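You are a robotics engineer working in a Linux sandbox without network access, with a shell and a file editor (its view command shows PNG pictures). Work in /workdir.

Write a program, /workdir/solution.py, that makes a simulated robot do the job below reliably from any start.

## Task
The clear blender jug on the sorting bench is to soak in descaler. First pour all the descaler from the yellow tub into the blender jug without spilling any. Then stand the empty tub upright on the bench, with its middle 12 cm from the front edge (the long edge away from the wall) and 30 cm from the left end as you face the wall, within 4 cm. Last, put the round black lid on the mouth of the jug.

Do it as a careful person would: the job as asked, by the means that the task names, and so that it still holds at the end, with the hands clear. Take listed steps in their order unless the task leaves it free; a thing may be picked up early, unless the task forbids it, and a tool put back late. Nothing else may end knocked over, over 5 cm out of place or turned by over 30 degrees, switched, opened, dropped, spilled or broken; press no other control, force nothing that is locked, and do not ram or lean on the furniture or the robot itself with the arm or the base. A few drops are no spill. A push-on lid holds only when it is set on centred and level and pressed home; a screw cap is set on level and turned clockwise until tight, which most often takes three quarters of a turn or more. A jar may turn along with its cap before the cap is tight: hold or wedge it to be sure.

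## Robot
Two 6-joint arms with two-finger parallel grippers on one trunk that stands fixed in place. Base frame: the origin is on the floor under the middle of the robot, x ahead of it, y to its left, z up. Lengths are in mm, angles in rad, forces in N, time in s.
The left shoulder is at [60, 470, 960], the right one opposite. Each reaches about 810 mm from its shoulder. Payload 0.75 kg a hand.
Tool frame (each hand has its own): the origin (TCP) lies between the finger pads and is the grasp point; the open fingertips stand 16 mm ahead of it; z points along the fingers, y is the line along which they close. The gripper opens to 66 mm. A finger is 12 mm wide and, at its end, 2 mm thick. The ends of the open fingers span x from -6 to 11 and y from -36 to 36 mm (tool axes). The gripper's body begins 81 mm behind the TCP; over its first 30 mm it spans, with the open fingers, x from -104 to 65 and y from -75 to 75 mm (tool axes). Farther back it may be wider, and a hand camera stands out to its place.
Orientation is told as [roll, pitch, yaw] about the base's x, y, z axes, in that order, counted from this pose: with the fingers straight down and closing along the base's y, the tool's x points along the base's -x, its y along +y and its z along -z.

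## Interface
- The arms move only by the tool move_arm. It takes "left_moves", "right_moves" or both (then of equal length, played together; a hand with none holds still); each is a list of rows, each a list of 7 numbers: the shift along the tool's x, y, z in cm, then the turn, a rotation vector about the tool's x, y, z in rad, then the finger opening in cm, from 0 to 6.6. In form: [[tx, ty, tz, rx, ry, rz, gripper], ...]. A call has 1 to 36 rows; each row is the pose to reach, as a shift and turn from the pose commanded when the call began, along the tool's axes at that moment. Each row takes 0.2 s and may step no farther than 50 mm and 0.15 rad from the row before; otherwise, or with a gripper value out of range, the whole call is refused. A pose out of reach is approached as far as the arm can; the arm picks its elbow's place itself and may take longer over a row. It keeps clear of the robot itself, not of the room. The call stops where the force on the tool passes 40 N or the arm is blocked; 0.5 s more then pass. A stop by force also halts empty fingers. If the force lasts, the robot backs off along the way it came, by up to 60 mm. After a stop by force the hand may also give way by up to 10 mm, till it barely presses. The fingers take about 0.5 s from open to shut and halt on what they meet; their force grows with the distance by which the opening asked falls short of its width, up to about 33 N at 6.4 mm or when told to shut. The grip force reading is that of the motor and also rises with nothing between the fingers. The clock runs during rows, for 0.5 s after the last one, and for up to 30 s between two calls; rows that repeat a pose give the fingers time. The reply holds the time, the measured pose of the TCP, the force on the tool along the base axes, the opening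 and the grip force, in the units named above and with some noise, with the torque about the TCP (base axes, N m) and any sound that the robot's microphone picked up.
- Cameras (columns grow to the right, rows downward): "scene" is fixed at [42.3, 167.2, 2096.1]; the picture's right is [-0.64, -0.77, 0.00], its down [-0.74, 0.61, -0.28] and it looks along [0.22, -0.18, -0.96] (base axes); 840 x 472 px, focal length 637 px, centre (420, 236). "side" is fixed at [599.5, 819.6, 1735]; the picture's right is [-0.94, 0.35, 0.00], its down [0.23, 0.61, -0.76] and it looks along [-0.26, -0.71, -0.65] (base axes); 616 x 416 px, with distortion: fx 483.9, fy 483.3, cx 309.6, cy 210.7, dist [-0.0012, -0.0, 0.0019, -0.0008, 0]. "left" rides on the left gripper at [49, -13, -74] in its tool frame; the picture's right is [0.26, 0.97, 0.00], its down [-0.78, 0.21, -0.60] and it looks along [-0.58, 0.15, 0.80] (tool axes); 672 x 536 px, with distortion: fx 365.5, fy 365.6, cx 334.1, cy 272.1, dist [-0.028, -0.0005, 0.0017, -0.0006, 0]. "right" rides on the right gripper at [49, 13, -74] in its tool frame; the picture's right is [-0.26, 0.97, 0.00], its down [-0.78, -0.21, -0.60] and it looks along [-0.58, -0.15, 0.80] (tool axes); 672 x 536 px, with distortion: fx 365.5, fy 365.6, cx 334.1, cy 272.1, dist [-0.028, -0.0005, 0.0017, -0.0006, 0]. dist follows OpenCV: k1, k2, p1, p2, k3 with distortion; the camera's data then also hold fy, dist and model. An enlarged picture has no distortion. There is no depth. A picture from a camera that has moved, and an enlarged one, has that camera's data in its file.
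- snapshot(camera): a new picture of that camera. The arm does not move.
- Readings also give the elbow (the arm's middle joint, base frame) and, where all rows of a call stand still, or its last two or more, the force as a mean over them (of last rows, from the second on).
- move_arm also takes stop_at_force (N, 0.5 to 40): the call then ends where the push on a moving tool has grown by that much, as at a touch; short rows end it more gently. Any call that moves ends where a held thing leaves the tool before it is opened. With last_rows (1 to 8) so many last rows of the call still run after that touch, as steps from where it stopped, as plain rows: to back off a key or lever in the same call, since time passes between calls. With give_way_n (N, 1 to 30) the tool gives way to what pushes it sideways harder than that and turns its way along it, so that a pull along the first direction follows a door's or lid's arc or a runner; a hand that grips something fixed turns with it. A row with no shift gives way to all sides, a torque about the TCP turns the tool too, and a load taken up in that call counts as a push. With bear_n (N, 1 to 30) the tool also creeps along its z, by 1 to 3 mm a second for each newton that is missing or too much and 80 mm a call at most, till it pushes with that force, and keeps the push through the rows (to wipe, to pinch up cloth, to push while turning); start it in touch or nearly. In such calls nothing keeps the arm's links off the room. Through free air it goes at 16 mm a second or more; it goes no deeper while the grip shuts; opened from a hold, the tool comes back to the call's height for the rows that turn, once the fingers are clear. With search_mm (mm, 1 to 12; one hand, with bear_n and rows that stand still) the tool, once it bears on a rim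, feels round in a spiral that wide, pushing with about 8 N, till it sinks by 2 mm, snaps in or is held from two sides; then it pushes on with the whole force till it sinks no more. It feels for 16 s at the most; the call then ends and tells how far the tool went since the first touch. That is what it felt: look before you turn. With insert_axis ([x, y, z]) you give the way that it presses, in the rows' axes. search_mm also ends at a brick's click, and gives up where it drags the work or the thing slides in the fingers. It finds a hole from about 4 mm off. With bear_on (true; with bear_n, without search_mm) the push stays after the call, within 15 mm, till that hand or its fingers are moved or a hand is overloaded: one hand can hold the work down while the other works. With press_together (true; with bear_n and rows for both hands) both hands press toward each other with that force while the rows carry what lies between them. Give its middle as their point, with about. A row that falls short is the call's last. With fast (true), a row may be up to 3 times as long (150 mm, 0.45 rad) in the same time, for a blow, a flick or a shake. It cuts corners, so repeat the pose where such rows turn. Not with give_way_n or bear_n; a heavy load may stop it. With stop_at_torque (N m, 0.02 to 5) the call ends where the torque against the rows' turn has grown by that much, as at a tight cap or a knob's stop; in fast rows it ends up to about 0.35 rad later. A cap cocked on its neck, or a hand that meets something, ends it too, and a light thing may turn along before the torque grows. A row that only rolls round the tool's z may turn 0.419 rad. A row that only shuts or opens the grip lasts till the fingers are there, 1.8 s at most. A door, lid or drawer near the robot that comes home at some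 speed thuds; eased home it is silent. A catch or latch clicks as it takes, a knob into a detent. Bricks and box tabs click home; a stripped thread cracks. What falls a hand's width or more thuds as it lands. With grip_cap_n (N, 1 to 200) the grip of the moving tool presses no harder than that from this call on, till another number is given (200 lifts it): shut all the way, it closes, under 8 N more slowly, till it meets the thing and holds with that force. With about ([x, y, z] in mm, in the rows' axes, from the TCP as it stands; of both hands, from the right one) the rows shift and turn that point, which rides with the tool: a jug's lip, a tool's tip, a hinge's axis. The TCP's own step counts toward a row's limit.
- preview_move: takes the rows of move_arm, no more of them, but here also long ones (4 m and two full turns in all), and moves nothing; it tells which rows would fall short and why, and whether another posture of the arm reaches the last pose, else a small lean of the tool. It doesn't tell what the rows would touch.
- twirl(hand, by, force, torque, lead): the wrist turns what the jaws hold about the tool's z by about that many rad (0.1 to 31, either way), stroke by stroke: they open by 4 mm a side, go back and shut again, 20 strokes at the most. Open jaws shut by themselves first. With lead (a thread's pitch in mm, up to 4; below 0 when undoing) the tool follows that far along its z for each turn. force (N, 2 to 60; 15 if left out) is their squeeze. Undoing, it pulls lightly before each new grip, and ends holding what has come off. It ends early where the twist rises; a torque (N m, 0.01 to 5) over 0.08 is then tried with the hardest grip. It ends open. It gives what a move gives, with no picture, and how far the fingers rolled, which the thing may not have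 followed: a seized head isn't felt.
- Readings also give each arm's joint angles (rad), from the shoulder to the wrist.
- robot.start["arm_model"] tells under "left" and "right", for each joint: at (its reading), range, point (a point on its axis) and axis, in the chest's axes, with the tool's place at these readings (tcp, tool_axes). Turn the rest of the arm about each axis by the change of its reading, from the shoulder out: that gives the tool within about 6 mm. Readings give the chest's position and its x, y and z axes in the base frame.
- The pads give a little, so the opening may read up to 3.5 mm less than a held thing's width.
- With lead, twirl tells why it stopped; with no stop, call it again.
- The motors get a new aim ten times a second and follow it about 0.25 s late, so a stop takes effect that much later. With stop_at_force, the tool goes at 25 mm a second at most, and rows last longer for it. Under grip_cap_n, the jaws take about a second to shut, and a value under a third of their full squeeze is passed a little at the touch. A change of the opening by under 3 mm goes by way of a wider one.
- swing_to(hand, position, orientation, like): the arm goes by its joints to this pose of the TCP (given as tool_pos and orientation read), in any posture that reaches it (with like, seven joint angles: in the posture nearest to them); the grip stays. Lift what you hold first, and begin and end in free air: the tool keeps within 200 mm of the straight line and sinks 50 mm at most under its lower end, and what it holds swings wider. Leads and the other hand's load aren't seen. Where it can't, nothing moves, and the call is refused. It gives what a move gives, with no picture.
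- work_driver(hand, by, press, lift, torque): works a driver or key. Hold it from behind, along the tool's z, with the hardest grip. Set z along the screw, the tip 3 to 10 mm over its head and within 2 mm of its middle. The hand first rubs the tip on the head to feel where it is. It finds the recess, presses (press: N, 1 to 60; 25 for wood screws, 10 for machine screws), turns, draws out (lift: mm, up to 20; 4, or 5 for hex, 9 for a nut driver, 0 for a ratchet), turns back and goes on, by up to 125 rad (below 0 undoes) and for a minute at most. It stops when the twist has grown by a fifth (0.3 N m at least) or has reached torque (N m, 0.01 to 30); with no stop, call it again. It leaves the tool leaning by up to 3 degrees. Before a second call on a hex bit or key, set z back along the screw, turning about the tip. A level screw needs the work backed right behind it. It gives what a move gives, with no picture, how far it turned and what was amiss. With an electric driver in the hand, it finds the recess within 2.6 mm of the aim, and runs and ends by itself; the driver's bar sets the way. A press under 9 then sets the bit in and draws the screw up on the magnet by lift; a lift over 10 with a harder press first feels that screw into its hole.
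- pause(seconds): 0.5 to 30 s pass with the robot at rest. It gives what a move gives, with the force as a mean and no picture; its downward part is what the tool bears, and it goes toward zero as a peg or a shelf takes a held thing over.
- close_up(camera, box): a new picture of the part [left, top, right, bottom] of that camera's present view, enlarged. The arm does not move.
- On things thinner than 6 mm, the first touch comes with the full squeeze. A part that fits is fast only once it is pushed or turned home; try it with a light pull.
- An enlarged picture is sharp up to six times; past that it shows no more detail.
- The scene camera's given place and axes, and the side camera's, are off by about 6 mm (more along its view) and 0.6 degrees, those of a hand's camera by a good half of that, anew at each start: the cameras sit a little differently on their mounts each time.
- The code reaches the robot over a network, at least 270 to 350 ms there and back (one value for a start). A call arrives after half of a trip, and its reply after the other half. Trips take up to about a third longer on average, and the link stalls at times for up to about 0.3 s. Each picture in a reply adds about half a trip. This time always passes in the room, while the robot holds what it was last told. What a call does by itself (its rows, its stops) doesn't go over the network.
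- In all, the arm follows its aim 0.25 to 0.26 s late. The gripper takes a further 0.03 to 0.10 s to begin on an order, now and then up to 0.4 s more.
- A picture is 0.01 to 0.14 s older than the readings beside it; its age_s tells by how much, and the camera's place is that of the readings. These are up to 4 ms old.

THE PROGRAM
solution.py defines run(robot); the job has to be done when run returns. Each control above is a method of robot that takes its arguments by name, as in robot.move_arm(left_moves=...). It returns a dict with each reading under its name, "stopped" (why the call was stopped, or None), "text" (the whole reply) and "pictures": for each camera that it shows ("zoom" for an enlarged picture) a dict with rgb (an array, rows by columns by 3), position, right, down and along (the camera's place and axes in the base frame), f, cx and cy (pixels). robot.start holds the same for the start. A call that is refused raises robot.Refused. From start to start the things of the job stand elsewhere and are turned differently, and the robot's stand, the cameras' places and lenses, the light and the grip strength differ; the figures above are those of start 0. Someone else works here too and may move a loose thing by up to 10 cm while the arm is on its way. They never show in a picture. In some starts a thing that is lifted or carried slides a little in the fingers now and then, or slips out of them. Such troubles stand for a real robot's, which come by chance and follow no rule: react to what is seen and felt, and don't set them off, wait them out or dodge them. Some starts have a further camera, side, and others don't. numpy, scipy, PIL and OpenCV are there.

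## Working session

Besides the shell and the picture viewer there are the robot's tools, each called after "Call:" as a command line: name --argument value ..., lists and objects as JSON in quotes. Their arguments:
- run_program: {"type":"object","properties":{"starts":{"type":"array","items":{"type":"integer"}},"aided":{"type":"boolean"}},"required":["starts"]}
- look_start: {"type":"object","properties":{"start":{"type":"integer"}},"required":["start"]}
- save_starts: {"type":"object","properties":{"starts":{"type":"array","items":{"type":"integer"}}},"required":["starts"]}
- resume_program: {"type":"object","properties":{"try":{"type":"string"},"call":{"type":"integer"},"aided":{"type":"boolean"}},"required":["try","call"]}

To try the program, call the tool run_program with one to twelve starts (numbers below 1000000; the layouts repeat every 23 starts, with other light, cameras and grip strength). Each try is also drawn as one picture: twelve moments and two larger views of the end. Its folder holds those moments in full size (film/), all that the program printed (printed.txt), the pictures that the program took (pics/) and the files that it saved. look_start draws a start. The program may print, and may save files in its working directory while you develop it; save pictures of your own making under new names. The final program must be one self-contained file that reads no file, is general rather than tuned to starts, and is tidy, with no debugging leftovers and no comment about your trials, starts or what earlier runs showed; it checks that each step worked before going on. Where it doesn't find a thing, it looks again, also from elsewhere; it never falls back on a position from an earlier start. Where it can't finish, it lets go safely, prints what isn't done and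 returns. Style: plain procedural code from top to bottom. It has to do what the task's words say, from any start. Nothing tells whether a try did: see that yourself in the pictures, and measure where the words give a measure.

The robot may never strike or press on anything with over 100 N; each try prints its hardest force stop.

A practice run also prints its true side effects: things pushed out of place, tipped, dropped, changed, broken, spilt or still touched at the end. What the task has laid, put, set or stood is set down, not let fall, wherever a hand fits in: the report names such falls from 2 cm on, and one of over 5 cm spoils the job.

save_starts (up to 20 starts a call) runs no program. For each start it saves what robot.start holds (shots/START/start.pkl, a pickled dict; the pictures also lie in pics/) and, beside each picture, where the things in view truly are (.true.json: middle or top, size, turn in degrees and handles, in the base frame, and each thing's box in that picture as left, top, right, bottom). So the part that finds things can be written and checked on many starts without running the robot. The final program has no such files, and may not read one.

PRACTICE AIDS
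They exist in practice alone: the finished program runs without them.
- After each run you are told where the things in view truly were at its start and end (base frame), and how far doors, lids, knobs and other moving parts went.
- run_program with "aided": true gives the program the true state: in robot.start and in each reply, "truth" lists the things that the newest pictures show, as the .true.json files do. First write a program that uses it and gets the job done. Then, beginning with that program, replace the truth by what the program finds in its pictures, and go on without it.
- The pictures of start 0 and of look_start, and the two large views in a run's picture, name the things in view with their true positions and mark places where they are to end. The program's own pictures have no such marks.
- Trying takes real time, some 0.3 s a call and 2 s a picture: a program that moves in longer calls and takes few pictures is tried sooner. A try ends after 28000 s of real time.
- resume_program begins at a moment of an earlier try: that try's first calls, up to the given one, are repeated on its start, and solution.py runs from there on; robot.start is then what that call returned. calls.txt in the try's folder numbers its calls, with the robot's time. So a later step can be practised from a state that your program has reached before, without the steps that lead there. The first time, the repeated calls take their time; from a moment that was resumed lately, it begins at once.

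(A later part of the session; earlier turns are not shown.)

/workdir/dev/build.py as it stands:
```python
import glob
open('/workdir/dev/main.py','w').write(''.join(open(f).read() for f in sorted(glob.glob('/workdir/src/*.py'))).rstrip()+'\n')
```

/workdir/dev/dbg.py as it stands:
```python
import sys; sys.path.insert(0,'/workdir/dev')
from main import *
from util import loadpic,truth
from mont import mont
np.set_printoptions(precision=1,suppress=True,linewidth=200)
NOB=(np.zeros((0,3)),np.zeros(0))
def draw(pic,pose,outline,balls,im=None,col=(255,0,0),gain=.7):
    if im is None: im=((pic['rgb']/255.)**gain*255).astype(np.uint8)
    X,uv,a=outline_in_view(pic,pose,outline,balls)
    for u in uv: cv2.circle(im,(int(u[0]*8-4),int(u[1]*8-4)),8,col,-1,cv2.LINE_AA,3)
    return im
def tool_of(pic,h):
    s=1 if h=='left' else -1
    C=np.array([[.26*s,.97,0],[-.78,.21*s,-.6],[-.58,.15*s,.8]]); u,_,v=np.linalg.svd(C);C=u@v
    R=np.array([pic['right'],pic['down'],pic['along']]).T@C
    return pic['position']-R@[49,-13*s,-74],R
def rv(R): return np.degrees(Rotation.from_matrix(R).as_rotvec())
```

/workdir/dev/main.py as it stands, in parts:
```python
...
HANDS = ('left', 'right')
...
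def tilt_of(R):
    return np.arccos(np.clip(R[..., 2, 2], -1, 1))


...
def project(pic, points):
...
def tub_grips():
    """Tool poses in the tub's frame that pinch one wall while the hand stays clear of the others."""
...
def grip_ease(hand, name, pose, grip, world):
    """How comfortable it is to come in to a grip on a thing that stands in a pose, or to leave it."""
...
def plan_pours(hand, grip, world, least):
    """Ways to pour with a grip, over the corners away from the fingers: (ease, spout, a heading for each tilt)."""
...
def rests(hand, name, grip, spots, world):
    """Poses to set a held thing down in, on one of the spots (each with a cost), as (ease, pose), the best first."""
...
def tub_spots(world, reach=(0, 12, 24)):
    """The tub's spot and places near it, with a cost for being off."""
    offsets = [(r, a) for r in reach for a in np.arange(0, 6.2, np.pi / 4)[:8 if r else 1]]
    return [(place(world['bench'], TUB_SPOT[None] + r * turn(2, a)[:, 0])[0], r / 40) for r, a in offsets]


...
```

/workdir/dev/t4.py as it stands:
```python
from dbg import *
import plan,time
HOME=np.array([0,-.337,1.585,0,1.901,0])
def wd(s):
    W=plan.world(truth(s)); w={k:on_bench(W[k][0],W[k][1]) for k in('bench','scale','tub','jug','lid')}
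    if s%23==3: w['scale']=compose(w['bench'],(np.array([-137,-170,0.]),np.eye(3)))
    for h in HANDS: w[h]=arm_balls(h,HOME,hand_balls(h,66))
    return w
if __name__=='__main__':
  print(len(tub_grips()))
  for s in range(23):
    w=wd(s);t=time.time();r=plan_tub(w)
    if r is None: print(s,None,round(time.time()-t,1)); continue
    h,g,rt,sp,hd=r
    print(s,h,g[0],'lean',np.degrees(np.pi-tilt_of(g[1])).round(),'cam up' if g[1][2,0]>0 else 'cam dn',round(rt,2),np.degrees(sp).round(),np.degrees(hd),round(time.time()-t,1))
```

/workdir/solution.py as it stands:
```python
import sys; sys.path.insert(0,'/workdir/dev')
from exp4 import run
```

```bash
cd /workdir && cat dev/kin.py dev/plan.py dev/util.py dev/exp1.py dev/exp2.py dev/exp3.py dev/exp4.py; cat shots/6/pics/*scene.true.json; ls shots/6 shots/6/pics; python3 dev/mont.py out/m1.png 2 840 shots/6/pics/*scene.png shots/7/pics/*scene.png shots/16/pics/*scene.png shots/17/pics/*scene.png
```

```text
import numpy as np
from scipy.spatial.transform import Rotation as Rot
SH={'left':np.array([60.,470,960]),'right':np.array([60.,-470,960])}
SIGN={'left':np.array([-1,1,1,-1,1,-1.]),'right':np.ones(6)}
LO=np.array([-2.96,-1.81,0.035,-2.96,-1.83,-2.96]);HI=np.array([2.96,1.22,3.1,2.96,2.19,2.96])
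DOWN=np.diag([-1.,1,-1])
def rz(a):
    c,s=np.cos(a),np.sin(a);o=0*c
    return np.stack([np.stack([c,-s,o],-1),np.stack([s,c,o],-1),np.stack([o,o,o+1],-1)],-2)
def ry(a):
    c,s=np.cos(a),np.sin(a);o=0*c
    return np.stack([np.stack([c,o,s],-1),np.stack([o,o+1,o],-1),np.stack([-s,o,c],-1)],-2)
def rx(a):
    c,s=np.cos(a),np.sin(a);o=0*c
    return np.stack([np.stack([o+1,o,o],-1),np.stack([o,c,-s],-1),np.stack([o,s,c],-1)],-2)
def fk(h,q):
    q=np.asarray(q,float)
    A=rz(q[...,0]); F=A@ry(q[...,1]+q[...,2])
    E=SH[h]+(A@ry(q[...,1]))@np.array([60.,0,300]); W=E+300*F[...,2]
    R=F@rz(q[...,3])@ry(q[...,4])@rz(q[...,5])
    return W+200*R[...,2],R,E,W
def wrap(a): return (a+np.pi)%(2*np.pi)-np.pi
def ik(h,p,R,flip=False):
    W=p-200*R[...,2]-SH[h]
    a=np.arctan2(W[...,1],W[...,0]); r=np.hypot(W[...,0],W[...,1]); d=np.hypot(r,W[...,2])
    L1=np.hypot(60,300);L2=300.;o=np.arctan2(60,300)
    c=(d*d-L1*L1-L2*L2)/(2*L1*L2); bend=np.arccos(np.clip(c,-1,1))
    q1=np.arctan2(r,W[...,2])-np.arctan2(L2*np.sin(bend),L1+L2*np.cos(bend))-o
    q2=bend+o
    M=np.swapaxes(rz(a)@ry(q1+q2),-1,-2)@R
    s=-1 if flip else 1
    q4=s*np.arccos(np.clip(M[...,2,2],-1,1))
    q3=np.arctan2(s*M[...,1,2],s*M[...,0,2]); q5=np.arctan2(s*M[...,2,1],-s*M[...,2,0])
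    return np.stack([a,q1,q2,q3,q4,q5],-1),d
def pose(r,h):
    return np.array(r[h+'_tool_pos']), Rot.from_euler('xyz',r[h+'_orientation']).as_matrix()@DOWN
def joints(r,h):
    return np.delete(np.array(r[h+'_joint angles']),2)*SIGN[h]
def tool_R(z,x):
    z=np.array(z,float);z/=np.linalg.norm(z);x=np.array(x,float);x-=z*(x@z);x/=np.linalg.norm(x)
    return np.stack([x,np.cross(z,x),z],-1)
def ang(Ra,Rb): return np.linalg.norm(Rot.from_matrix(Ra.T@Rb).as_rotvec())
class Arm:
    def __init__(s,robot): s.robot=robot; s.r=robot.start; s.grip={'left':6.6,'right':6.6}
    def pose(s,h): return pose(s.r,h)
    def q(s,h): return joints(s.r,h)
    def follow(s,h,P,R,**kw):
        """P,R: dense poses starting after the present one"""
        n=len(P);i=0
        p0,R0=s.pose(h)
        while i<n:
            j=min(n,i+36)
            rows=[list(R0.T@(P[k]-p0)/10)+list(Rot.from_matrix(R0.T@R[k]).as_rotvec())+[s.grip[h]] for k in range(i,j)]
            s.r=s.robot.move_arm(**{h+'_moves':[[float(v) for v in r] for r in rows]},**kw)
            if s.r['stopped']: print('stopped',s.r['stopped']); return False
            p0,R0=P[j-1],R[j-1]; i=j
        return True
    def line(s,h,p,R,mm=25,rad=.1,**kw):
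        p0,R0=s.pose(h); v=Rot.from_matrix(R0.T@R).as_rotvec()
        n=int(max(1,np.ceil(np.linalg.norm(p-p0)/mm),np.ceil(np.linalg.norm(v)/rad)))
        t=np.arange(1,n+1)/n
        return s.follow(h,p0+np.outer(t,p-p0),R0@Rot.from_rotvec(np.outer(t,v)).as_matrix(),**kw)
    def joint(s,h,q,mm=35,rad=.12):
        q0=s.q(h); t=np.linspace(0,1,200)[:,None]
        P,R,_,_=fk(h,q0+t*(q-q0))
        st=np.maximum(np.linalg.norm(np.diff(P,axis=0),axis=1)/mm,Rot.from_matrix(np.swapaxes(R[:-1],1,2)@R[1:]).magnitude()/rad)
        st=np.maximum(st,np.abs(q-q0).max()/199/.2)
        c=np.r_[0,np.cumsum(st)]; n=int(np.ceil(c[-1]))
        tt=np.interp(np.arange(1,n+1)/n*c[-1],c,t[:,0])[:,None]
        P,R,_,_=fk(h,q0+tt*(q-q0))
        return s.follow(h,P,R)
    def fingers(s,h,w,n=4,**kw):
        s.grip[h]=w
        s.r=s.robot.move_arm(**{h+'_moves':[[0,0,0,0,0,0,w]]*n},**kw)
    def show(s,h,tag=''):
        r=s.r
        print(tag,'t',r['time_s'],r[h+'_tool_pos'],r[h+'_orientation'],'q',s.q(h).round(2),'F',r[h+'_wrist_force'],'M',r[h+'_moment'],'w',r[h+'_gripper_width'],r[h+'_finger_force'],[ (k,v) for k,v in r.items() if 'sound' in k or 'hear' in k])
import numpy as np
from kin import *
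def hand_spheres(h,w):
    S=[[x,y,-88,18] for x in(-14,10) for y in(-60,-30,0,30,60)]
    S+=[[-88,0,-105,32],[-48,0,-112,22],[0,0,-120,34],[0,0,-160,34],[0,0,-200,34],[49,13 if h=='right' else -13,-74,16]]
    for s in(-1,1): S+=[[2,s*(w/2+2),9,7],[2,s*(w/2+4),-10,9],[2,s*(w/2+9),-35,14],[4,s*(w/2+14),-60,19]]
    return np.array(S,float)
def arm_spheres(h,q,w):
    p,R,E,W=fk(h,q); S=hand_spheres(h,w)
    P=p[...,None,:]+np.einsum('...ij,kj->...ki',R,S[:,:3])
    t=np.array([.13,.25,.4,.52,.64,.76,.88,1]); rf=np.array([42,50,30,30,30,30,30,45.])
    Fa=W[...,None,:]+t[:,None]*(E-W)[...,None,:]
    t=np.array([.2,.4,.6,.8]);U=SH[h]+t[:,None]*(E-SH[h])[...,None,:]
    return np.concatenate([P,Fa,U],-2),np.r_[S[:,3],rf,[38]*4]
def dbox(P,o,yaw,lo,hi):
    Q=(P-o)@rz(np.float64(yaw)); lo=np.array(lo);hi=np.array(hi)
    d=np.abs(Q-(lo+hi)/2)-(hi-lo)/2
    return np.linalg.norm(np.maximum(d,0),axis=-1)+np.minimum(d.max(-1),0)
def dcyl(P,o,r,z0,z1):
    Q=P-o;d=np.stack([np.hypot(Q[...,0],Q[...,1])-r,np.maximum(z0-Q[...,2],Q[...,2]-z1)],-1)
    return np.linalg.norm(np.maximum(d,0),axis=-1)+np.minimum(d.max(-1),0)
def world(T):
    b=T['sorting bench'];W={}
    W['bench']=(np.array(b['top'],float),np.radians(b['yaw']+90.))
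    if 'scrap scale' in T: s=np.array(T['scrap scale']['centre'][:2]+[860.])
    else: s=W['bench'][0]+rz(W['bench'][1])@[-137,-205,0]
    W['scale']=(s,W['bench'][1])
    t=T['flat cell tub'];W['tub']=(np.array(t['centre'][:2]+[860.]),np.radians(float(t['yaw'])))
    j=T['blender jug'];a=np.radians(float(j['yaw']));W['jug']=(np.array(j['centre'][:2]+[860.])-25*np.array([np.cos(a),np.sin(a),0]),a)
    W['lid']=(np.array(T['blender lid']['centre'][:2]+[860.]),0.)
    W['goal']=W['bench'][0]+rz(W['bench'][1])@[-130,70,0]
    return W
def dist(P,W,skip=()):
    D={'bench':lambda:dbox(P,*W['bench'],(-250,-370,-800),(250,370,0)),
     'wall':lambda:dbox(P,*W['bench'],(250,-450,-800),(400,450,2000)),
     'board':lambda:dbox(P,*W['bench'],(155,-195,280),(260,175,530)),
     'scale':lambda:np.minimum(np.minimum(dbox(P,*W['scale'],(-140,-130,0),(100,130,105)),dbox(P,*W['scale'],(100,-95,160),(140,95,260))),dbox(P,*W['scale'],(100,-20,0),(140,20,160))),
     'jug':lambda:np.minimum(dcyl(P,W['jug'][0],70,0,205),dbox(P,*W['jug'],(60,-10,70),(120,10,192))),
     'tub':lambda:dbox(P,*W['tub'],(-65,-50,0),(65,50,80)),
     'lid':lambda:dcyl(P,W['lid'][0],73,0,39),
     'deck':lambda:dbox(P,np.zeros(3),0.,(-300,-610,700),(180,610,833))}
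    return np.min([f() for k,f in D.items() if k not in skip],0)
def clear(h,q,W,w=30,skip=()):
    P,r=arm_spheres(h,q,w); return (dist(P,W,skip)-r).min(-1)
def margin(q,d):
    m=np.minimum(q-LO,HI-q); m[...,2]=9
    return np.minimum(np.minimum(m.min(-1),np.abs(q[...,4])-.15),(603-d)/100)
def grasp(k,s,beta,sig,depth=14):
    a=k*np.pi/2;n=np.array([np.cos(a),np.sin(a),0]);t=np.array([-n[1],n[0],0])
    p=n*((65,50)[k%2]-1.4)+t*s+[0,0,80-depth]
    z=np.array([0,0,-np.cos(beta)])+np.sin(beta)*t;y=sig*n
    return p,np.stack([np.cross(y,z),y,z],-1)
TH=np.radians([0,15,30,45,60,75,90,102])
def pour(J,corner,phi,psi,th=TH):
    lip=np.array([corner[0]*62,corner[1]*47,80.])
    R=rz(psi)[...,None,:,:]@ry(th)@rz(np.float64(-phi))
    hgt=np.interp(np.degrees(th),[0,30,55,75,100],[100,88,62,35,22]);off=np.interp(np.degrees(th),[0,30,60,100],[-30,-15,-12,-8])
    L=J+np.array([0,0,205.])+np.stack([np.cos(psi)[...,None]*off,np.sin(psi)[...,None]*off,np.broadcast_to(hgt,psi.shape+hgt.shape)],-1)
    return L-R@lip,R
def route(h,q0,q1,W,w,need=35,skip=()):
    rng=np.random.default_rng(0)
    c0=min(need,clear(h,q0,W,w,skip)-2);c1=min(need,clear(h,q1,W,w,skip)-2)
    def ok(a,b):
        t=np.linspace(0,1,max(3,int(np.abs(a-b).max()/.05)))[:,None]; q=a+t*(b-a)
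        lim=np.minimum(need,np.minimum(c0+np.abs(q-q0).max(1)*60,c1+np.abs(q-q1).max(1)*60))
        return (clear(h,q,W,w,skip)>=lim).all()
    if ok(q0,q1): return [q1]
    wt=np.array([3,3,2,1,1,.5])
    V=np.clip(q0+rng.random((3000,1))*(q1-q0)+rng.normal(size=(3000,6))*[.3,.4,.4,.3,.4,.3],LO+.1,HI-.1);V[:,2]=np.maximum(V[:,2],.5)
    V=V[clear(h,V,W,w,skip)>need]
    V=V[np.argsort(np.linalg.norm((V-q0)*wt,axis=1)+np.linalg.norm((V-q1)*wt,axis=1))]
    for v in V[:800]:
        if ok(v,q1) and ok(q0,v): return [v,q1]
    raise RuntimeError('no route')
import json,pickle,numpy as np,cv2
from PIL import Image
def loadpic(path):
    c=json.load(open(path.replace('.png','.json')))
    for k in ('position','right','down','along','dist'):
        if k in c: c[k]=np.array(c[k],float)
    c['rgb']=np.array(Image.open(path).convert('RGB'))
    return c
def truth(s):
    return {x['name']:x for x in json.load(open(f'/workdir/shots/{s%23}/pics/000_scene.true.json'))['things']}
def proj(c,p):
    d=np.asarray(p,float)-c['position']; z=d@c['along']
    x=(d@c['right'])/z; y=(d@c['down'])/z
    if 'dist' in c:
        k1,k2,p1,p2,k3=c['dist']; r2=x*x+y*y; g=1+k1*r2+k2*r2*r2+k3*r2**3
        x,y=x*g+2*p1*x*y+p2*(r2+2*x*x),y*g+p1*(r2+2*y*y)+2*p2*x*y
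    return np.stack([c['cx']+c['f']*x,c['cy']+c.get('fy',c['f'])*y],-1)
def back(c,uv,z):
    uv=np.asarray(uv,float)
    d=c['along']+np.multiply.outer((uv[...,0]-c['cx'])/c['f'],c['right'])+np.multiply.outer((uv[...,1]-c['cy'])/c.get('fy',c['f']),c['down'])
    return c['position']+d*((z-c['position'][2])/d[...,2])[...,None]
def ortho(c,z,x0,x1,y0,y1,res):
    xs=np.arange(x1,x0,-res); ys=np.arange(y1,y0,-res)
    X,Y=np.meshgrid(xs,ys,indexing='ij')
    uv=proj(c,np.stack([X,Y,np.full_like(X,z)],-1)).astype(np.float32)
    return cv2.remap(c['rgb'],uv[...,0]-.5,uv[...,1]-.5,cv2.INTER_CUBIC)
def poly(img,uv,col=(255,0,0),closed=True,s=1):
    cv2.polylines(img,[np.round((np.asarray(uv)*s-.5)*16).astype(np.int32)],closed,col,1,cv2.LINE_AA,4)
def circ(c,r,n=72):
    a=np.linspace(0,2*np.pi,n,endpoint=False)
    return np.asarray(c,float)+r*np.stack([np.cos(a),np.sin(a),0*a],-1)
def rect(c,a,b,yaw):
    u=np.array([np.cos(yaw),np.sin(yaw),0]);v=np.array([-np.sin(yaw),np.cos(yaw),0])
    return np.array([np.asarray(c,float)+sa*a/2*u+sb*b/2*v for sa,sb in((1,1),(1,-1),(-1,-1),(-1,1))])
import sys; sys.path.insert(0,'/workdir/dev')
from plan import *
from util import proj
from fit import fit_tub,draw_tub
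from PIL import Image
np.set_printoptions(precision=1,suppress=True)
def zoom(robot,cam,p,w):
    c=robot.start['pictures'][cam]; u=proj(c,p); H,W=c['rgb'].shape[:2]
    return robot.close_up(camera=cam,box=[float(u[0]-w),float(u[1]-w*H/W),float(u[0]+w),float(u[1]+w*H/W)])
def tr(r,n): 
    return [(t['centre'],t['yaw'],t['tilt'],{k:v for k,v in t.items() if k not in('centre','yaw','tilt','name','size','box','handles')}) for t in r['truth'] if t['name']==n]
CF={(383,-68):('left',1,-45,1,(1,-1),-15,200),(389,-109):('right',0,-60,1,(-1,1),15,0),(330,-149):('right',0,45,-1,(-1,-1),-15,140)}
def run(robot):
    A=Arm(robot); T={t['name']:t for t in robot.start['truth']}; W=world(T)
    h,k,beta,sig,corner,dphi,psi=CF[tuple(int(v) for v in T['flat cell tub']['centre'][:2])]
    g,G=grasp(k,0,np.radians(beta),sig); pt,Rt=W['tub'][0],rz(W['tub'][1])
    A.grip[h]=4.0
    back=np.array([0,0,.35])-G[:,2];back/=back[2]
    q,_=ik(h,pt+Rt@(g+back*75),Rt@G)
    for v in route(h,A.q(h),q,W,66): A.joint(h,v)
    n=[0]
    def see(pt,Rt,ws=(60,40,20,10,5,3,3)):
        c=robot.snapshot(camera=h)['pictures'][h]
        S=hand_spheres(h,A.r[h+'_gripper_width'])[-8:];tp,tR=A.pose(h)
        p,R,e,fr=fit_tub(c,pt,Rt,ws=ws,block=(tp+S[:,:3]@tR.T,S[:,3])); n[0]+=1
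        Image.fromarray(draw_tub(c,p,R)).save(f'fit{n[0]}.png')
        tp,tR=A.pose(h)
        print('see',n[0],p-pt,np.degrees(Rot.from_matrix(R@Rt.T).as_rotvec()),round(e,2),round(fr,2),'tcp in tub - g',R.T@(tp-p)-g,np.degrees(Rot.from_matrix(R.T@tR@G.T).as_rotvec()))
        return p,R
    for up in(45,0):
        pt,Rt=see(pt,Rt)
        A.line(h,pt+Rt@(g+back*up),Rt@G,mm=15); A.show(h,'app')
    for i in range(2):
        pt,Rt=see(pt,Rt,(20,10,5,3,3))
        A.line(h,pt+Rt@g,Rt@G,mm=15); A.show(h,'fine')
    pt,Rt=see(pt,Rt,(20,10,5,3,3))
    A.fingers(h,0,6); A.show(h,'shut'); print(tr(A.r,'flat cell tub'))
    pt,Rt=see(pt,Rt,(20,10,5,3,3))
    p,R=A.pose(h); g=Rt.T@(p-pt);G=Rt.T@R
    def held():
        nonlocal g,G
        p,R=A.pose(h); Rt=R@G.T; pt,Rt=see(p-Rt@g,Rt,(20,10,5,3,3)); g=Rt.T@(p-pt);G=Rt.T@R
        print('   read tub centre',pt+40*Rt[:,2],'tilt',np.degrees(np.arccos(Rt[2,2])).round(1),'true',tr(robot.snapshot(camera='scene'),'flat cell tub'))
    A.line(h,p+[0,0,40],R,mm=6); A.show(h,'lift'); held()
    phi=np.arctan2(corner[1],corner[0])+np.radians(dphi)
    th=np.radians(np.arange(0,106,1.5))
    P,Rp=pour(W['jug'][0],corner,phi,np.array([np.radians(psi)]),th);P,Rp=P[0],Rp[0]
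    p,R=A.pose(h); z=(P[0]+Rp[0]@g)[2]
    A.line(h,np.r_[p[:2],z],R,mm=10); A.show(h,'high')
    A.line(h,P[0]+Rp[0]@g,Rp[0]@G,mm=10,rad=.05); A.show(h,'over'); held()
    for a,b in((1,17),(17,27),(27,34),(34,42),(42,52),(52,62),(62,len(th))):
        A.follow(h,(P+Rp@g)[a:b],(Rp@G)[a:b]); A.show(h,f'pour {np.degrees(th[b-1]):.0f}'); print('   want',P[b-1]+40*Rp[b-1][:,2])
        zoom(robot,'side',W['jug'][0]+[0,0,200],110); held()
    A.follow(h,(P+Rp@g)[-2::-3],(Rp@G)[-2::-3]); A.show(h,'back'); held()
    print(A.r['truth'])
import sys; sys.path.insert(0,'/workdir/dev')
from plan import *
from util import proj
from exp1 import zoom,tr
np.set_printoptions(precision=1,suppress=True)
def lid_grasp(az,beta,sig):
    t=np.array([np.cos(az),np.sin(az),0]);z=np.sin(beta)*t-[0,0,np.cos(beta)]
    R=tool_R(z,sig*(t*np.cos(beta)+[0,0,np.sin(beta)]))
    low=(16*R[2,2]+np.array([-6,11])*R[2,0]).min()
    return np.array([0,0,29-low])-t*8*np.sin(beta),R
def run(robot):
    A=Arm(robot); T={t['name']:t for t in robot.start['truth']}; W=world(T)
    h,o='left','right'
    L=W['lid'][0]; d=L-SH[h]; az=np.arctan2(d[1],d[0]); beta=np.radians(42)
    g,G=lid_grasp(az,beta,-1); print(g)
    zoom(robot,'scene',W['jug'][0]+[0,0,150],110); zoom(robot,'scene',L,110)
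    back=np.array([0,0,.35])-G[:,2];back/=back[2]
    q,dd=ik(h,L+g+back*90,G); print(q,dd)
    for v in route(h,A.q(h),q,W,66): A.joint(h,v)
    A.show(h,'pre'); robot.snapshot(camera=h)
    for up in (50,20,3):
        A.line(h,L+g+back*up,G,mm=15); A.show(h,'app'); print(L+g+back*up); robot.snapshot(camera=h)
    zoom(robot,'side',L+[0,0,30],60); zoom(robot,'scene',L,110)
    J=W['jug'][0]+[0,0,215]; d=J-SH[o]; d[2]=0; d/=np.linalg.norm(d)
    z=d*np.cos(.3)+[0,0,np.sin(.3)]
    R=tool_R(d*np.cos(.8)+[0,0,-np.sin(.8)],[0,0,-1]); p=J-d*150+[0,0,-15]
    q,dd=ik(o,p,R); print(q,dd,margin(q,dd),clear(o,q,W,66))
    for v in route(o,A.q(o),q,W,66): A.joint(o,v)
    A.show(o,'look'); robot.snapshot(camera=o)
import sys,pickle; sys.path.insert(0,'/workdir/dev')
from plan import *
from util import proj,truth,loadpic
np.set_printoptions(precision=1,suppress=True)
CAM={k:loadpic(f'/workdir/shots/0/pics/000_{k}.png') for k in('scene','side')}
def zoom(robot,cam,p,w,c=None):
    c=c or CAM[cam]; u=proj(c,p); H,W=c['rgb'].shape[:2]
    return robot.close_up(camera=cam,box=[float(u[0]-w),float(u[1]-w*H/W),float(u[0]+w),float(u[1]+w*H/W)])
def tr(r,n='blender lid'): 
    return [(t['centre'],t['yaw'],t['tilt'],t['foot_top_z']) for t in r['truth'] if t['name']==n]
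def run(robot):
    A=Arm(robot); W=world(truth(0)); h='left'
    A.r=robot.pause(seconds=.5)
    A.fingers(h,0,6); A.show(h,'shut'); print(tr(robot.snapshot(camera=h)))
    p,R=A.pose(h); g=p-W['lid'][0]
    A.line(h,p+[-20,15,60],R,mm=10); A.show(h,'up'); print(tr(robot.snapshot(camera=h)))
    A.line(h,p+[-120,40,260],R,mm=20); A.show(h,'up'); print(tr(robot.snapshot(camera=h)))
    J=W['jug'][0]; d=J-SH[h]; Rz=rz(np.arctan2(d[1],d[0])-np.arctan2(R[1,2],R[0,2]))
    A.line(h,J+[0,0,235]+Rz@g,Rz@R,mm=20); A.show(h,'over'); print(J+[0,0,235]+Rz@g); print(tr(robot.snapshot(camera=h)))
    c=robot.snapshot(camera='right')['pictures']['right']
    zoom(robot,'right',J+[0,0,225],170,c)
    zoom(robot,'scene',J+[0,0,205],100);zoom(robot,'side',J+[0,0,205],80)
from exp3 import *
def run(robot):
    A=Arm(robot); W=world(truth(0)); h='left'; A.grip[h]=0
    A.r=robot.pause(seconds=.5)
    J=np.array([324,182.3,0])+OFF
    def lid():
        r=robot.snapshot(camera='right'); print('  ',tr(r),tr(r,'blender jug'),A.pose(h)[0],A.r[h+'_wrist_force']); return np.array(tr(r)[0][0])
    p0,R0=A.pose(h); cmd=p0.copy()
    def go(d,n=3):
        p,R=A.pose(h); A.r=robot.move_arm(left_moves=[list(map(float,R.T@d/10*(k+1)/n))+[0,0,0,0] for k in range(n)])
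    for z in(1105,1095,1092,1088,1083,1078,1073,1071,1071):
        l=lid(); d=J+[0,0,z]-l
        if z<1088: d[:2]=0
        print(z,d); go(d)
    lid(); c=robot.snapshot(camera='right')['pictures']['right']; zoom(robot,'right',J+[0,0,1065],170,c)
    A.fingers(h,6.6); lid()
    p,R=A.pose(h); A.line(h,p+[0,0,30]-30*R[:,2],R,mm=10); lid(); zoom(robot,'right',J+[0,0,1065],170,c)
OFF=np.array([-5.,-7,0])
{"time_s": 0.0, "things": [{"name": "flat cell tub", "centre": [389.0, -109.0, 900.0], "size": [130.0, 100.0, 80.0], "yaw": 105.0, "tilt": 0, "foot_top_z": [860.0, 940.0], "box": [370, 187, 452, 266]}, {"name": "blender jug", "centre": [351.0, 59.0, 963.0], "size": [190.0, 136.0, 205.0], "yaw": 178.0, "tilt": 0, "foot_top_z": [860.0, 1065.0], "handles": [[268.0, 62.0, 987.0]], "box": [274, 199, 360, 311]}, {"name": "sorting bench", "top": [530.0, -170.0, 860.0], "size": [700.0, 460.0], "yaw": -90.0}, {"name": "blender lid", "centre": [681.0, -94.0, 879.0], "size": [148.0, 144.0, 39.0], "yaw": -27.0, "tilt": 0, "foot_top_z": [860.0, 899.0], "handles": [[681.0, -94.0, 893.0]], "box": [335, 62, 406, 131]}, {"name": "scrap scale tare button", "centre": [292.0, -400.0, 924.0], "handles": [[292.0, -400.0, 926.0]], "moves": "slides", "axis": [0.51, 0.0, -0.86], "now": -0.0, "shut_open": [0.0, 2.0], "box": [566, 233, 576, 242]}, {"name": "scrap scale", "centre": [396.0, -340.0, 990.0], "size": [260.0, 280.0, 260.0], "yaw": -90.0, "tilt": 0, "foot_top_z": [860.0, 1120.0], "box": [450, 77, 603, 281]}, {"name": "breaker board till switch", "centre": [696.0, -305.0, 1235.0], "handles": [[691.0, -305.0, 1237.0]], "moves": "turns", "axis": [0.0, 1.0, 0.0], "pivot": [710.0, -305.0, 1230.0], "now": 44.0, "shut_open": [0.0, 44.0]}]}shots/6:
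pics
start.pkl

shots/6/pics:
000_left.json
000_left.png
000_left.true.json
000_right.json
000_right.png
000_right.true.json
000_scene.json
000_scene.png
000_scene.true.json
000_side.json
000_side.png
000_side.true.json
```

View /workdir/out/m1.png

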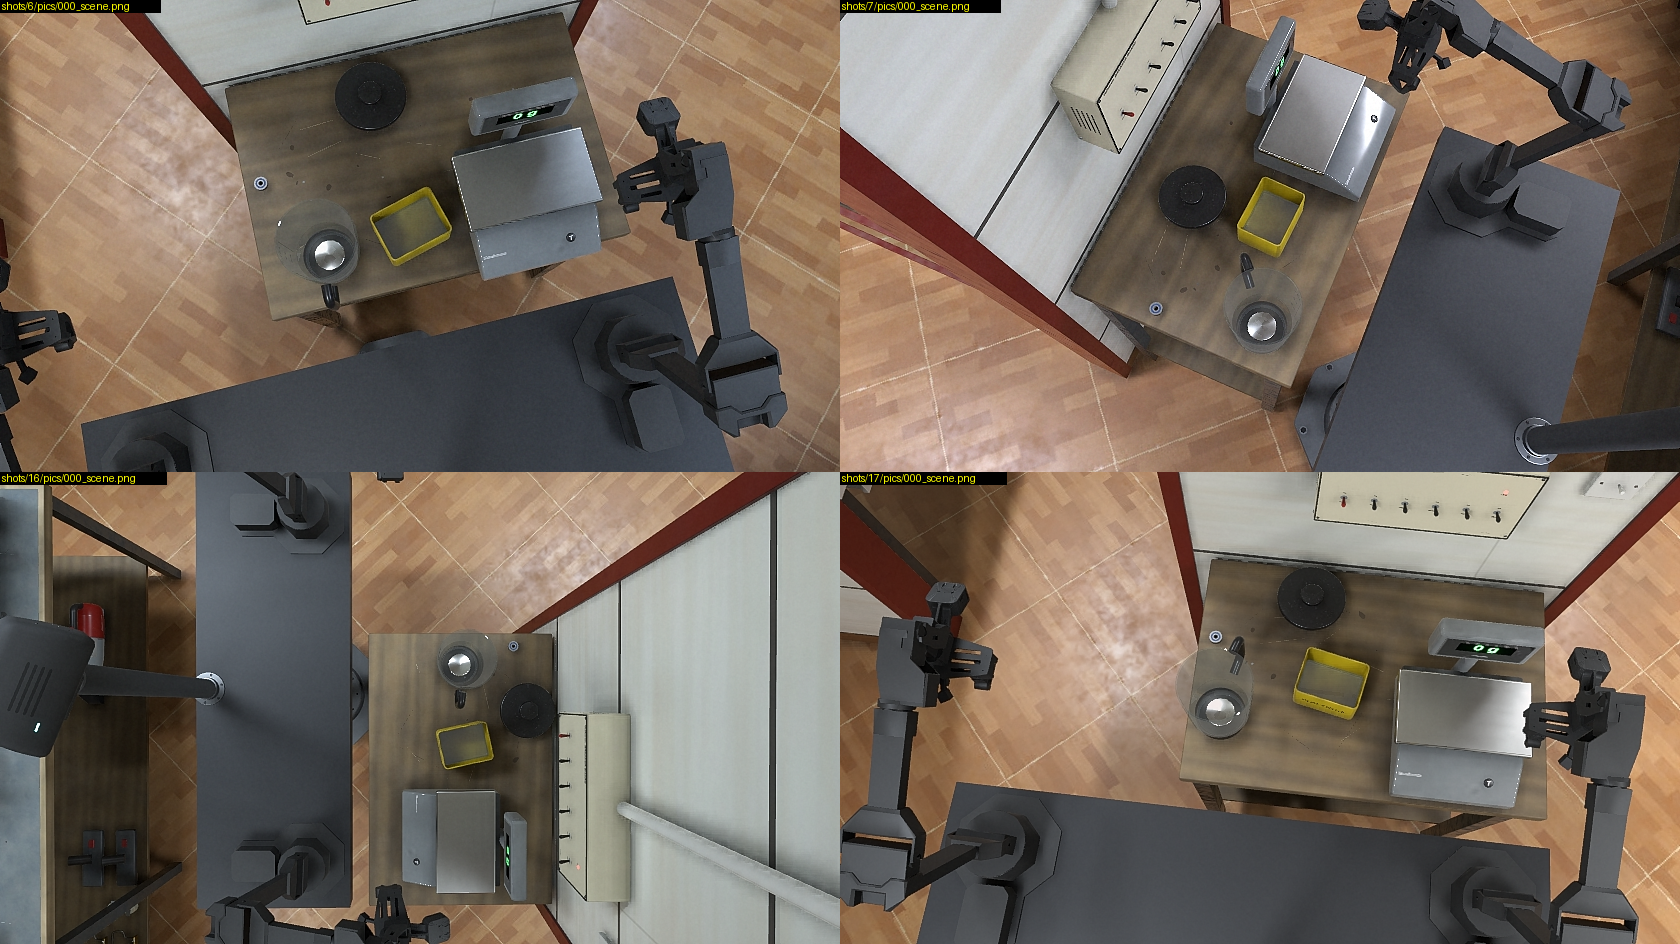

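```bash
cd /workdir && python3 dev/build.py && cd dev && cat > t5.py <<'E'
from t4 import *
for s in (6,7,16,17):
    w=wd(s); print('---',s,w['tub'][0],w['jug'][0],w['lid'][0],w['scale'][0])
    for hand in HANDS:
        for grip in tub_grips():
            rt=grip_ease(hand,'tub',w['tub'],grip,w)
            if rt>0.05:
                pours=plan_pours(hand,grip,w,.02)
                rs=rests(hand,'tub',grip,tub_spots(w,(0,24)),w)
                print(hand,grip[0],'lean',np.degrees(np.pi-tilt_of(grip[1])).round(),'cam up' if grip[1][2,0]>0 else 'cam dn',round(rt,2),'pour',[round(p[0],2) for p in pours[:2]],'rest',[round(r[0],2) for r in rs[:1]])
E
python3 t5.py
```

```text
--- 6 [ 389. -109.  860.] [376.   58.1 860. ] [681. -94. 860.] [ 396. -340.  860.]
right [63.6  0.  65. ] lean 42.0 cam up 0.1 pour [np.float64(0.63), np.float64(-0.01)] rest [np.float64(0.36)]
right [63.6  0.  65. ] lean 49.0 cam dn 0.15 pour [np.float64(0.77), np.float64(0.59)] rest [np.float64(0.67)]
right [63.6  0.  65. ] lean 49.0 cam up 0.13 pour [np.float64(0.62), np.float64(0.56)] rest [np.float64(0.34)]
right [63.6 -8.  65. ] lean 55.0 cam dn 0.1 pour [np.float64(0.95), np.float64(0.68)] rest [np.float64(0.67)]
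right [63.6 -8.  65. ] lean 55.0 cam up 0.09 pour [np.float64(0.93), np.float64(0.66)] rest [np.float64(0.17)]
right [ 0.  48.6 65. ] lean 0.0 cam dn 0.83 pour [] rest [np.float64(0.96)]
right [ 0.  48.6 65. ] lean 0.0 cam up 0.21 pour [] rest [np.float64(0.82)]
right [ 0.  48.6 65. ] lean 15.0 cam dn 0.5 pour [] rest [np.float64(0.86)]
right [ 0.  48.6 65. ] lean 15.0 cam dn 0.34 pour [] rest [np.float64(0.47)]
right [ 0.  48.6 65. ] lean 15.0 cam up 0.17 pour [] rest [np.float64(0.47)]
right [ 0.  48.6 65. ] lean 25.0 cam dn 0.12 pour [] rest [np.float64(0.78)]
right [-63.6   0.   65. ] lean 15.0 cam dn 0.06 pour [] rest [np.float64(0.51)]
right [ -0.  -48.6  65. ] lean 0.0 cam up 0.63 pour [] rest [np.float64(0.63)]
right [ -0.  -48.6  65. ] lean 15.0 cam dn 0.16 pour [] rest [np.float64(0.78)]
right [ -0.  -48.6  65. ] lean 15.0 cam up 0.17 pour [] rest [np.float64(0.78)]
right [ -0.  -48.6  65. ] lean 25.0 cam dn 0.59 pour [] rest [np.float64(0.78)]
--- 7 [ 453. -203.  860.] [380.3  14.6 860. ] [ 631. -189.  860.] [ 436. -440.  860.]
right [63.6  0.  65. ] lean 35.0 cam dn 0.05 pour [np.float64(0.76), np.float64(0.2)] rest [1.0]
right [63.6  0.  65. ] lean 42.0 cam dn 0.05 pour [np.float64(0.92), np.float64(0.66)] rest [1.0]
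right [63.6  0.  65. ] lean 42.0 cam up 0.05 pour [np.float64(0.63), np.float64(0.57)] rest [1.0]
right [63.6  0.  65. ] lean 49.0 cam up 0.05 pour [np.float64(0.93), np.float64(0.56)] rest [1.0]
right [63.6 -8.  65. ] lean 55.0 cam dn 0.05 pour [np.float64(0.95), np.float64(0.68)] rest [np.float64(0.87)]
right [63.6 -8.  65. ] lean 55.0 cam up 0.06 pour [np.float64(0.93), np.float64(0.66)] rest [np.float64(0.87)]
right [ 63.6 -16.   65. ] lean 60.0 cam dn 0.06 pour [np.float64(0.95), np.float64(0.84)] rest [np.float64(0.69)]
right [ 63.6 -16.   65. ] lean 60.0 cam up 0.07 pour [np.float64(0.95), np.float64(0.84)] rest [np.float64(0.46)]
right [ 0.  48.6 65. ] lean 0.0 cam dn 0.93 pour [] rest [1.0]
right [ 0.  48.6 65. ] lean 0.0 cam up 0.54 pour [] rest [1.0]
right [ 0.  48.6 65. ] lean 15.0 cam dn 0.86 pour [] rest [1.0]
right [ 0.  48.6 65. ] lean 15.0 cam dn 0.84 pour [] rest [1.0]
right [ 0.  48.6 65. ] lean 15.0 cam up 0.17 pour [] rest [1.0]
right [ 0.  48.6 65. ] lean 25.0 cam dn 0.46 pour [] rest [1.0]
right [ 0.  48.6 65. ] lean 25.0 cam dn 0.53 pour [] rest [1.0]
right [ 0.  48.6 65. ] lean 35.0 cam dn 0.1 pour [np.float64(0.34), np.float64(0.14)] rest [1.0]
right [ 0.  48.6 65. ] lean 35.0 cam dn 0.34 pour [np.float64(0.33), np.float64(0.14)] rest [1.0]
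right [ 0.  48.6 65. ] lean 42.0 cam dn 0.16 pour [np.float64(0.57), np.float64(0.4)] rest [1.0]
right [-63.6   0.   65. ] lean 0.0 cam dn 0.06 pour [] rest [1.0]
right [-63.6   0.   65. ] lean 0.0 cam up 0.06 pour [] rest [1.0]
right [-63.6   0.   65. ] lean 15.0 cam dn 0.05 pour [np.float64(-0.02)] rest [1.0]
right [-63.6   0.   65. ] lean 15.0 cam up 0.07 pour [np.float64(-0.02)] rest [1.0]
right [-63.6   0.   65. ] lean 15.0 cam up 0.05 pour [np.float64(-0.01)] rest [1.0]
right [ -0.  -48.6  65. ] lean 0.0 cam dn 0.76 pour [] rest [1.0]
right [ -0.  -48.6  65. ] lean 0.0 cam up 0.88 pour [] rest [1.0]
right [ -0.  -48.6  65. ] lean 15.0 cam dn 0.72 pour [] rest [1.0]
right [ -0.  -48.6  65. ] lean 15.0 cam up 0.17 pour [] rest [1.0]
right [ -0.  -48.6  65. ] lean 25.0 cam dn 0.4 pour [] rest [1.0]
right [ -0.  -48.6  65. ] lean 35.0 cam dn 0.22 pour [np.float64(0.34), np.float64(0.14)] rest [1.0]
right [ -0.  -48.6  65. ] lean 42.0 cam dn 0.13 pour [np.float64(0.57), np.float64(0.41)] rest [1.0]
--- 16 [ 484. -148.  860.] [474.6  61.9 860. ] [657. -60. 860.] [ 462. -390.  860.]
right [ 0.  48.6 65. ] lean 35.0 cam dn 0.17 pour [] rest [1.0]
right [ 0.  48.6 65. ] lean 35.0 cam up 0.11 pour [] rest [1.0]
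right [ 0.  48.6 65. ] lean 42.0 cam dn 0.21 pour [] rest [1.0]
right [ 0.  48.6 65. ] lean 42.0 cam up 0.17 pour [] rest [1.0]
right [ 0.  48.6 65. ] lean 49.0 cam dn 0.26 pour [] rest [1.0]
right [ 0.  48.6 65. ] lean 49.0 cam up 0.22 pour [] rest [1.0]
right [ 0.  48.6 65. ] lean 55.0 cam dn 0.29 pour [] rest [1.0]
right [ 0.  48.6 65. ] lean 55.0 cam up 0.25 pour [] rest [1.0]
right [ 0.  48.6 65. ] lean 60.0 cam dn 0.31 pour [np.float64(0.22)] rest [1.0]
right [ 0.  48.6 65. ] lean 60.0 cam up 0.28 pour [np.float64(0.22)] rest [np.float64(0.62)]
right [-63.6   0.   65. ] lean 0.0 cam dn 0.87 pour [] rest [1.0]
right [-63.6   0.   65. ] lean 0.0 cam up 0.5 pour [] rest [1.0]
right [-63.6   0.   65. ] lean 15.0 cam dn 0.67 pour [] rest [1.0]
right [-63.6   0.   65. ] lean 15.0 cam up 0.55 pour [] rest [1.0]
right [-63.6   0.   65. ] lean 15.0 cam dn 0.55 pour [] rest [1.0]
right [-63.6   0.   65. ] lean 15.0 cam up 0.17 pour [] rest [1.0]
right [-63.6   0.   65. ] lean 25.0 cam dn 0.35 pour [] rest [1.0]
right [-63.6   0.   65. ] lean 25.0 cam up 0.27 pour [] rest [1.0]
right [-63.6   0.   65. ] lean 25.0 cam dn 0.22 pour [] rest [1.0]
right [ -0.  -48.6  65. ] lean 0.0 cam dn 0.48 pour [] rest [1.0]
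right [ -0.  -48.6  65. ] lean 0.0 cam up 0.51 pour [] rest [1.0]
right [ -0.  -48.6  65. ] lean 15.0 cam dn 0.37 pour [] rest [1.0]
right [ -0.  -48.6  65. ] lean 15.0 cam up 0.43 pour [] rest [1.0]
right [ -0.  -48.6  65. ] lean 25.0 cam dn 0.27 pour [] rest [1.0]
right [ -0.  -48.6  65. ] lean 25.0 cam up 0.35 pour [] rest [1.0]
right [ -0.  -48.6  65. ] lean 35.0 cam dn 0.18 pour [] rest [1.0]
right [ -0.  -48.6  65. ] lean 35.0 cam up 0.15 pour [] rest [1.0]
--- 17 [ 450. -135.  860.] [370.1  81.3 860. ] [648. -81. 860.] [ 380. -390.  860.]
right [63.6  0.  65. ] lean 0.0 cam dn 0.48 pour [] rest [1.0]
right [63.6  0.  65. ] lean 0.0 cam up 0.44 pour [] rest [1.0]
right [63.6  0.  65. ] lean 15.0 cam dn 0.51 pour [] rest [1.0]
right [63.6  0.  65. ] lean 15.0 cam up 0.5 pour [] rest [1.0]
right [63.6  0.  65. ] lean 15.0 cam dn 0.33 pour [] rest [1.0]
right [63.6  0.  65. ] lean 15.0 cam up 0.34 pour [] rest [1.0]
right [63.6  0.  65. ] lean 25.0 cam dn 0.51 pour [] rest [1.0]
right [63.6  0.  65. ] lean 25.0 cam up 0.49 pour [] rest [1.0]
right [63.6  0.  65. ] lean 25.0 cam dn 0.09 pour [] rest [1.0]
right [63.6  0.  65. ] lean 25.0 cam up 0.09 pour [] rest [1.0]
right [63.6  0.  65. ] lean 35.0 cam dn 0.35 pour [np.float64(0.2)] rest [1.0]
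right [63.6  0.  65. ] lean 35.0 cam up 0.32 pour [np.float64(0.14)] rest [1.0]
right [63.6  0.  65. ] lean 42.0 cam dn 0.23 pour [np.float64(0.47), np.float64(0.05)] rest [1.0]
right [63.6  0.  65. ] lean 42.0 cam up 0.2 pour [np.float64(0.47), np.float64(-0.01)] rest [1.0]
right [63.6  0.  65. ] lean 49.0 cam dn 0.14 pour [np.float64(0.59), np.float64(0.3)] rest [1.0]
right [63.6  0.  65. ] lean 49.0 cam up 0.12 pour [np.float64(0.56), np.float64(0.2)] rest [1.0]
right [63.6  8.  65. ] lean 55.0 cam dn 0.07 pour [np.float64(0.71), np.float64(0.68)] rest [1.0]
right [63.6  8.  65. ] lean 55.0 cam up 0.08 pour [np.float64(0.66), np.float64(0.6)] rest [np.float64(0.89)]
right [63.6 16.  65. ] lean 60.0 cam up 0.05 pour [np.float64(0.9), np.float64(0.78)] rest [np.float64(0.46)]
right [ 0.  48.6 65. ] lean 0.0 cam dn 0.18 pour [] rest [1.0]
right [ 0.  48.6 65. ] lean 0.0 cam up 0.18 pour [] rest [1.0]
right [ 0.  48.6 65. ] lean 15.0 cam dn 0.86 pour [] rest [1.0]
right [ 0.  48.6 65. ] lean 25.0 cam dn 0.47 pour [] rest [1.0]
right [-63.6   0.   65. ] lean 15.0 cam dn 0.53 pour [] rest [1.0]
right [-63.6   0.   65. ] lean 15.0 cam up 0.46 pour [] rest [1.0]
right [-63.6   0.   65. ] lean 25.0 cam dn 0.13 pour [] rest [1.0]
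right [-63.6   0.   65. ] lean 25.0 cam up 0.06 pour [] rest [1.0]
right [ -0.  -48.6  65. ] lean 0.0 cam dn 1 pour [] rest [1.0]
right [ -0.  -48.6  65. ] lean 0.0 cam up 0.71 pour [] rest [1.0]
right [ -0.  -48.6  65. ] lean 15.0 cam dn 0.3 pour [] rest [1.0]
right [ -0.  -48.6  65. ] lean 15.0 cam up 0.09 pour [] rest [1.0]
right [ -0.  -48.6  65. ] lean 15.0 cam dn 1 pour [] rest [1.0]
right [ -0.  -48.6  65. ] lean 15.0 cam up 0.38 pour [] rest [1.0]
right [ -0.  -48.6  65. ] lean 25.0 cam dn 1 pour [] rest [1.0]
right [ -0.  -48.6  65. ] lean 35.0 cam dn 0.89 pour [] rest [1.0]
right [ -0.  -48.6  65. ] lean 42.0 cam dn 0.57 pour [np.float64(0.02)] rest [1.0]
right [ -0.  -48.6  65. ] lean 49.0 cam dn 0.27 pour [np.float64(0.32)] rest [1.0]
right [ -0.  -48.6  65. ] lean 55.0 cam dn 0.06 pour [np.float64(0.43), np.float64(0.4)] rest [1.0]
```

```bash
cd /workdir && cat > dev/exp5.py <<'E'
import sys; sys.path.insert(0,'/workdir/dev')
from main import *
def run(robot):
    pic=robot.start['pictures']['scene']
    j=[t for t in robot.start['truth'] if t['name']=='blender jug'][0]
    a=np.radians(j['yaw']); J=np.r_[np.array(j['centre'][:2])-25*np.array([np.cos(a),np.sin(a)]),860]
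    u=project(pic,J+[0,0,150]); H,W=pic['rgb'].shape[:2]; h=125*pic['f']/np.linalg.norm(J+[0,0,150]-pic['position']); w=h*W/H
    r=robot.close_up(camera='scene',box=[float(u[0]-w),float(u[1]-h),float(u[0]+w),float(u[1]+h)])
    print(u,w,h,r['pictures']['zoom']['rgb'].shape)
E
echo "import sys; sys.path.insert(0,'/workdir/dev')
from exp5 import run" > solution.py
```

```text
(no output)
```

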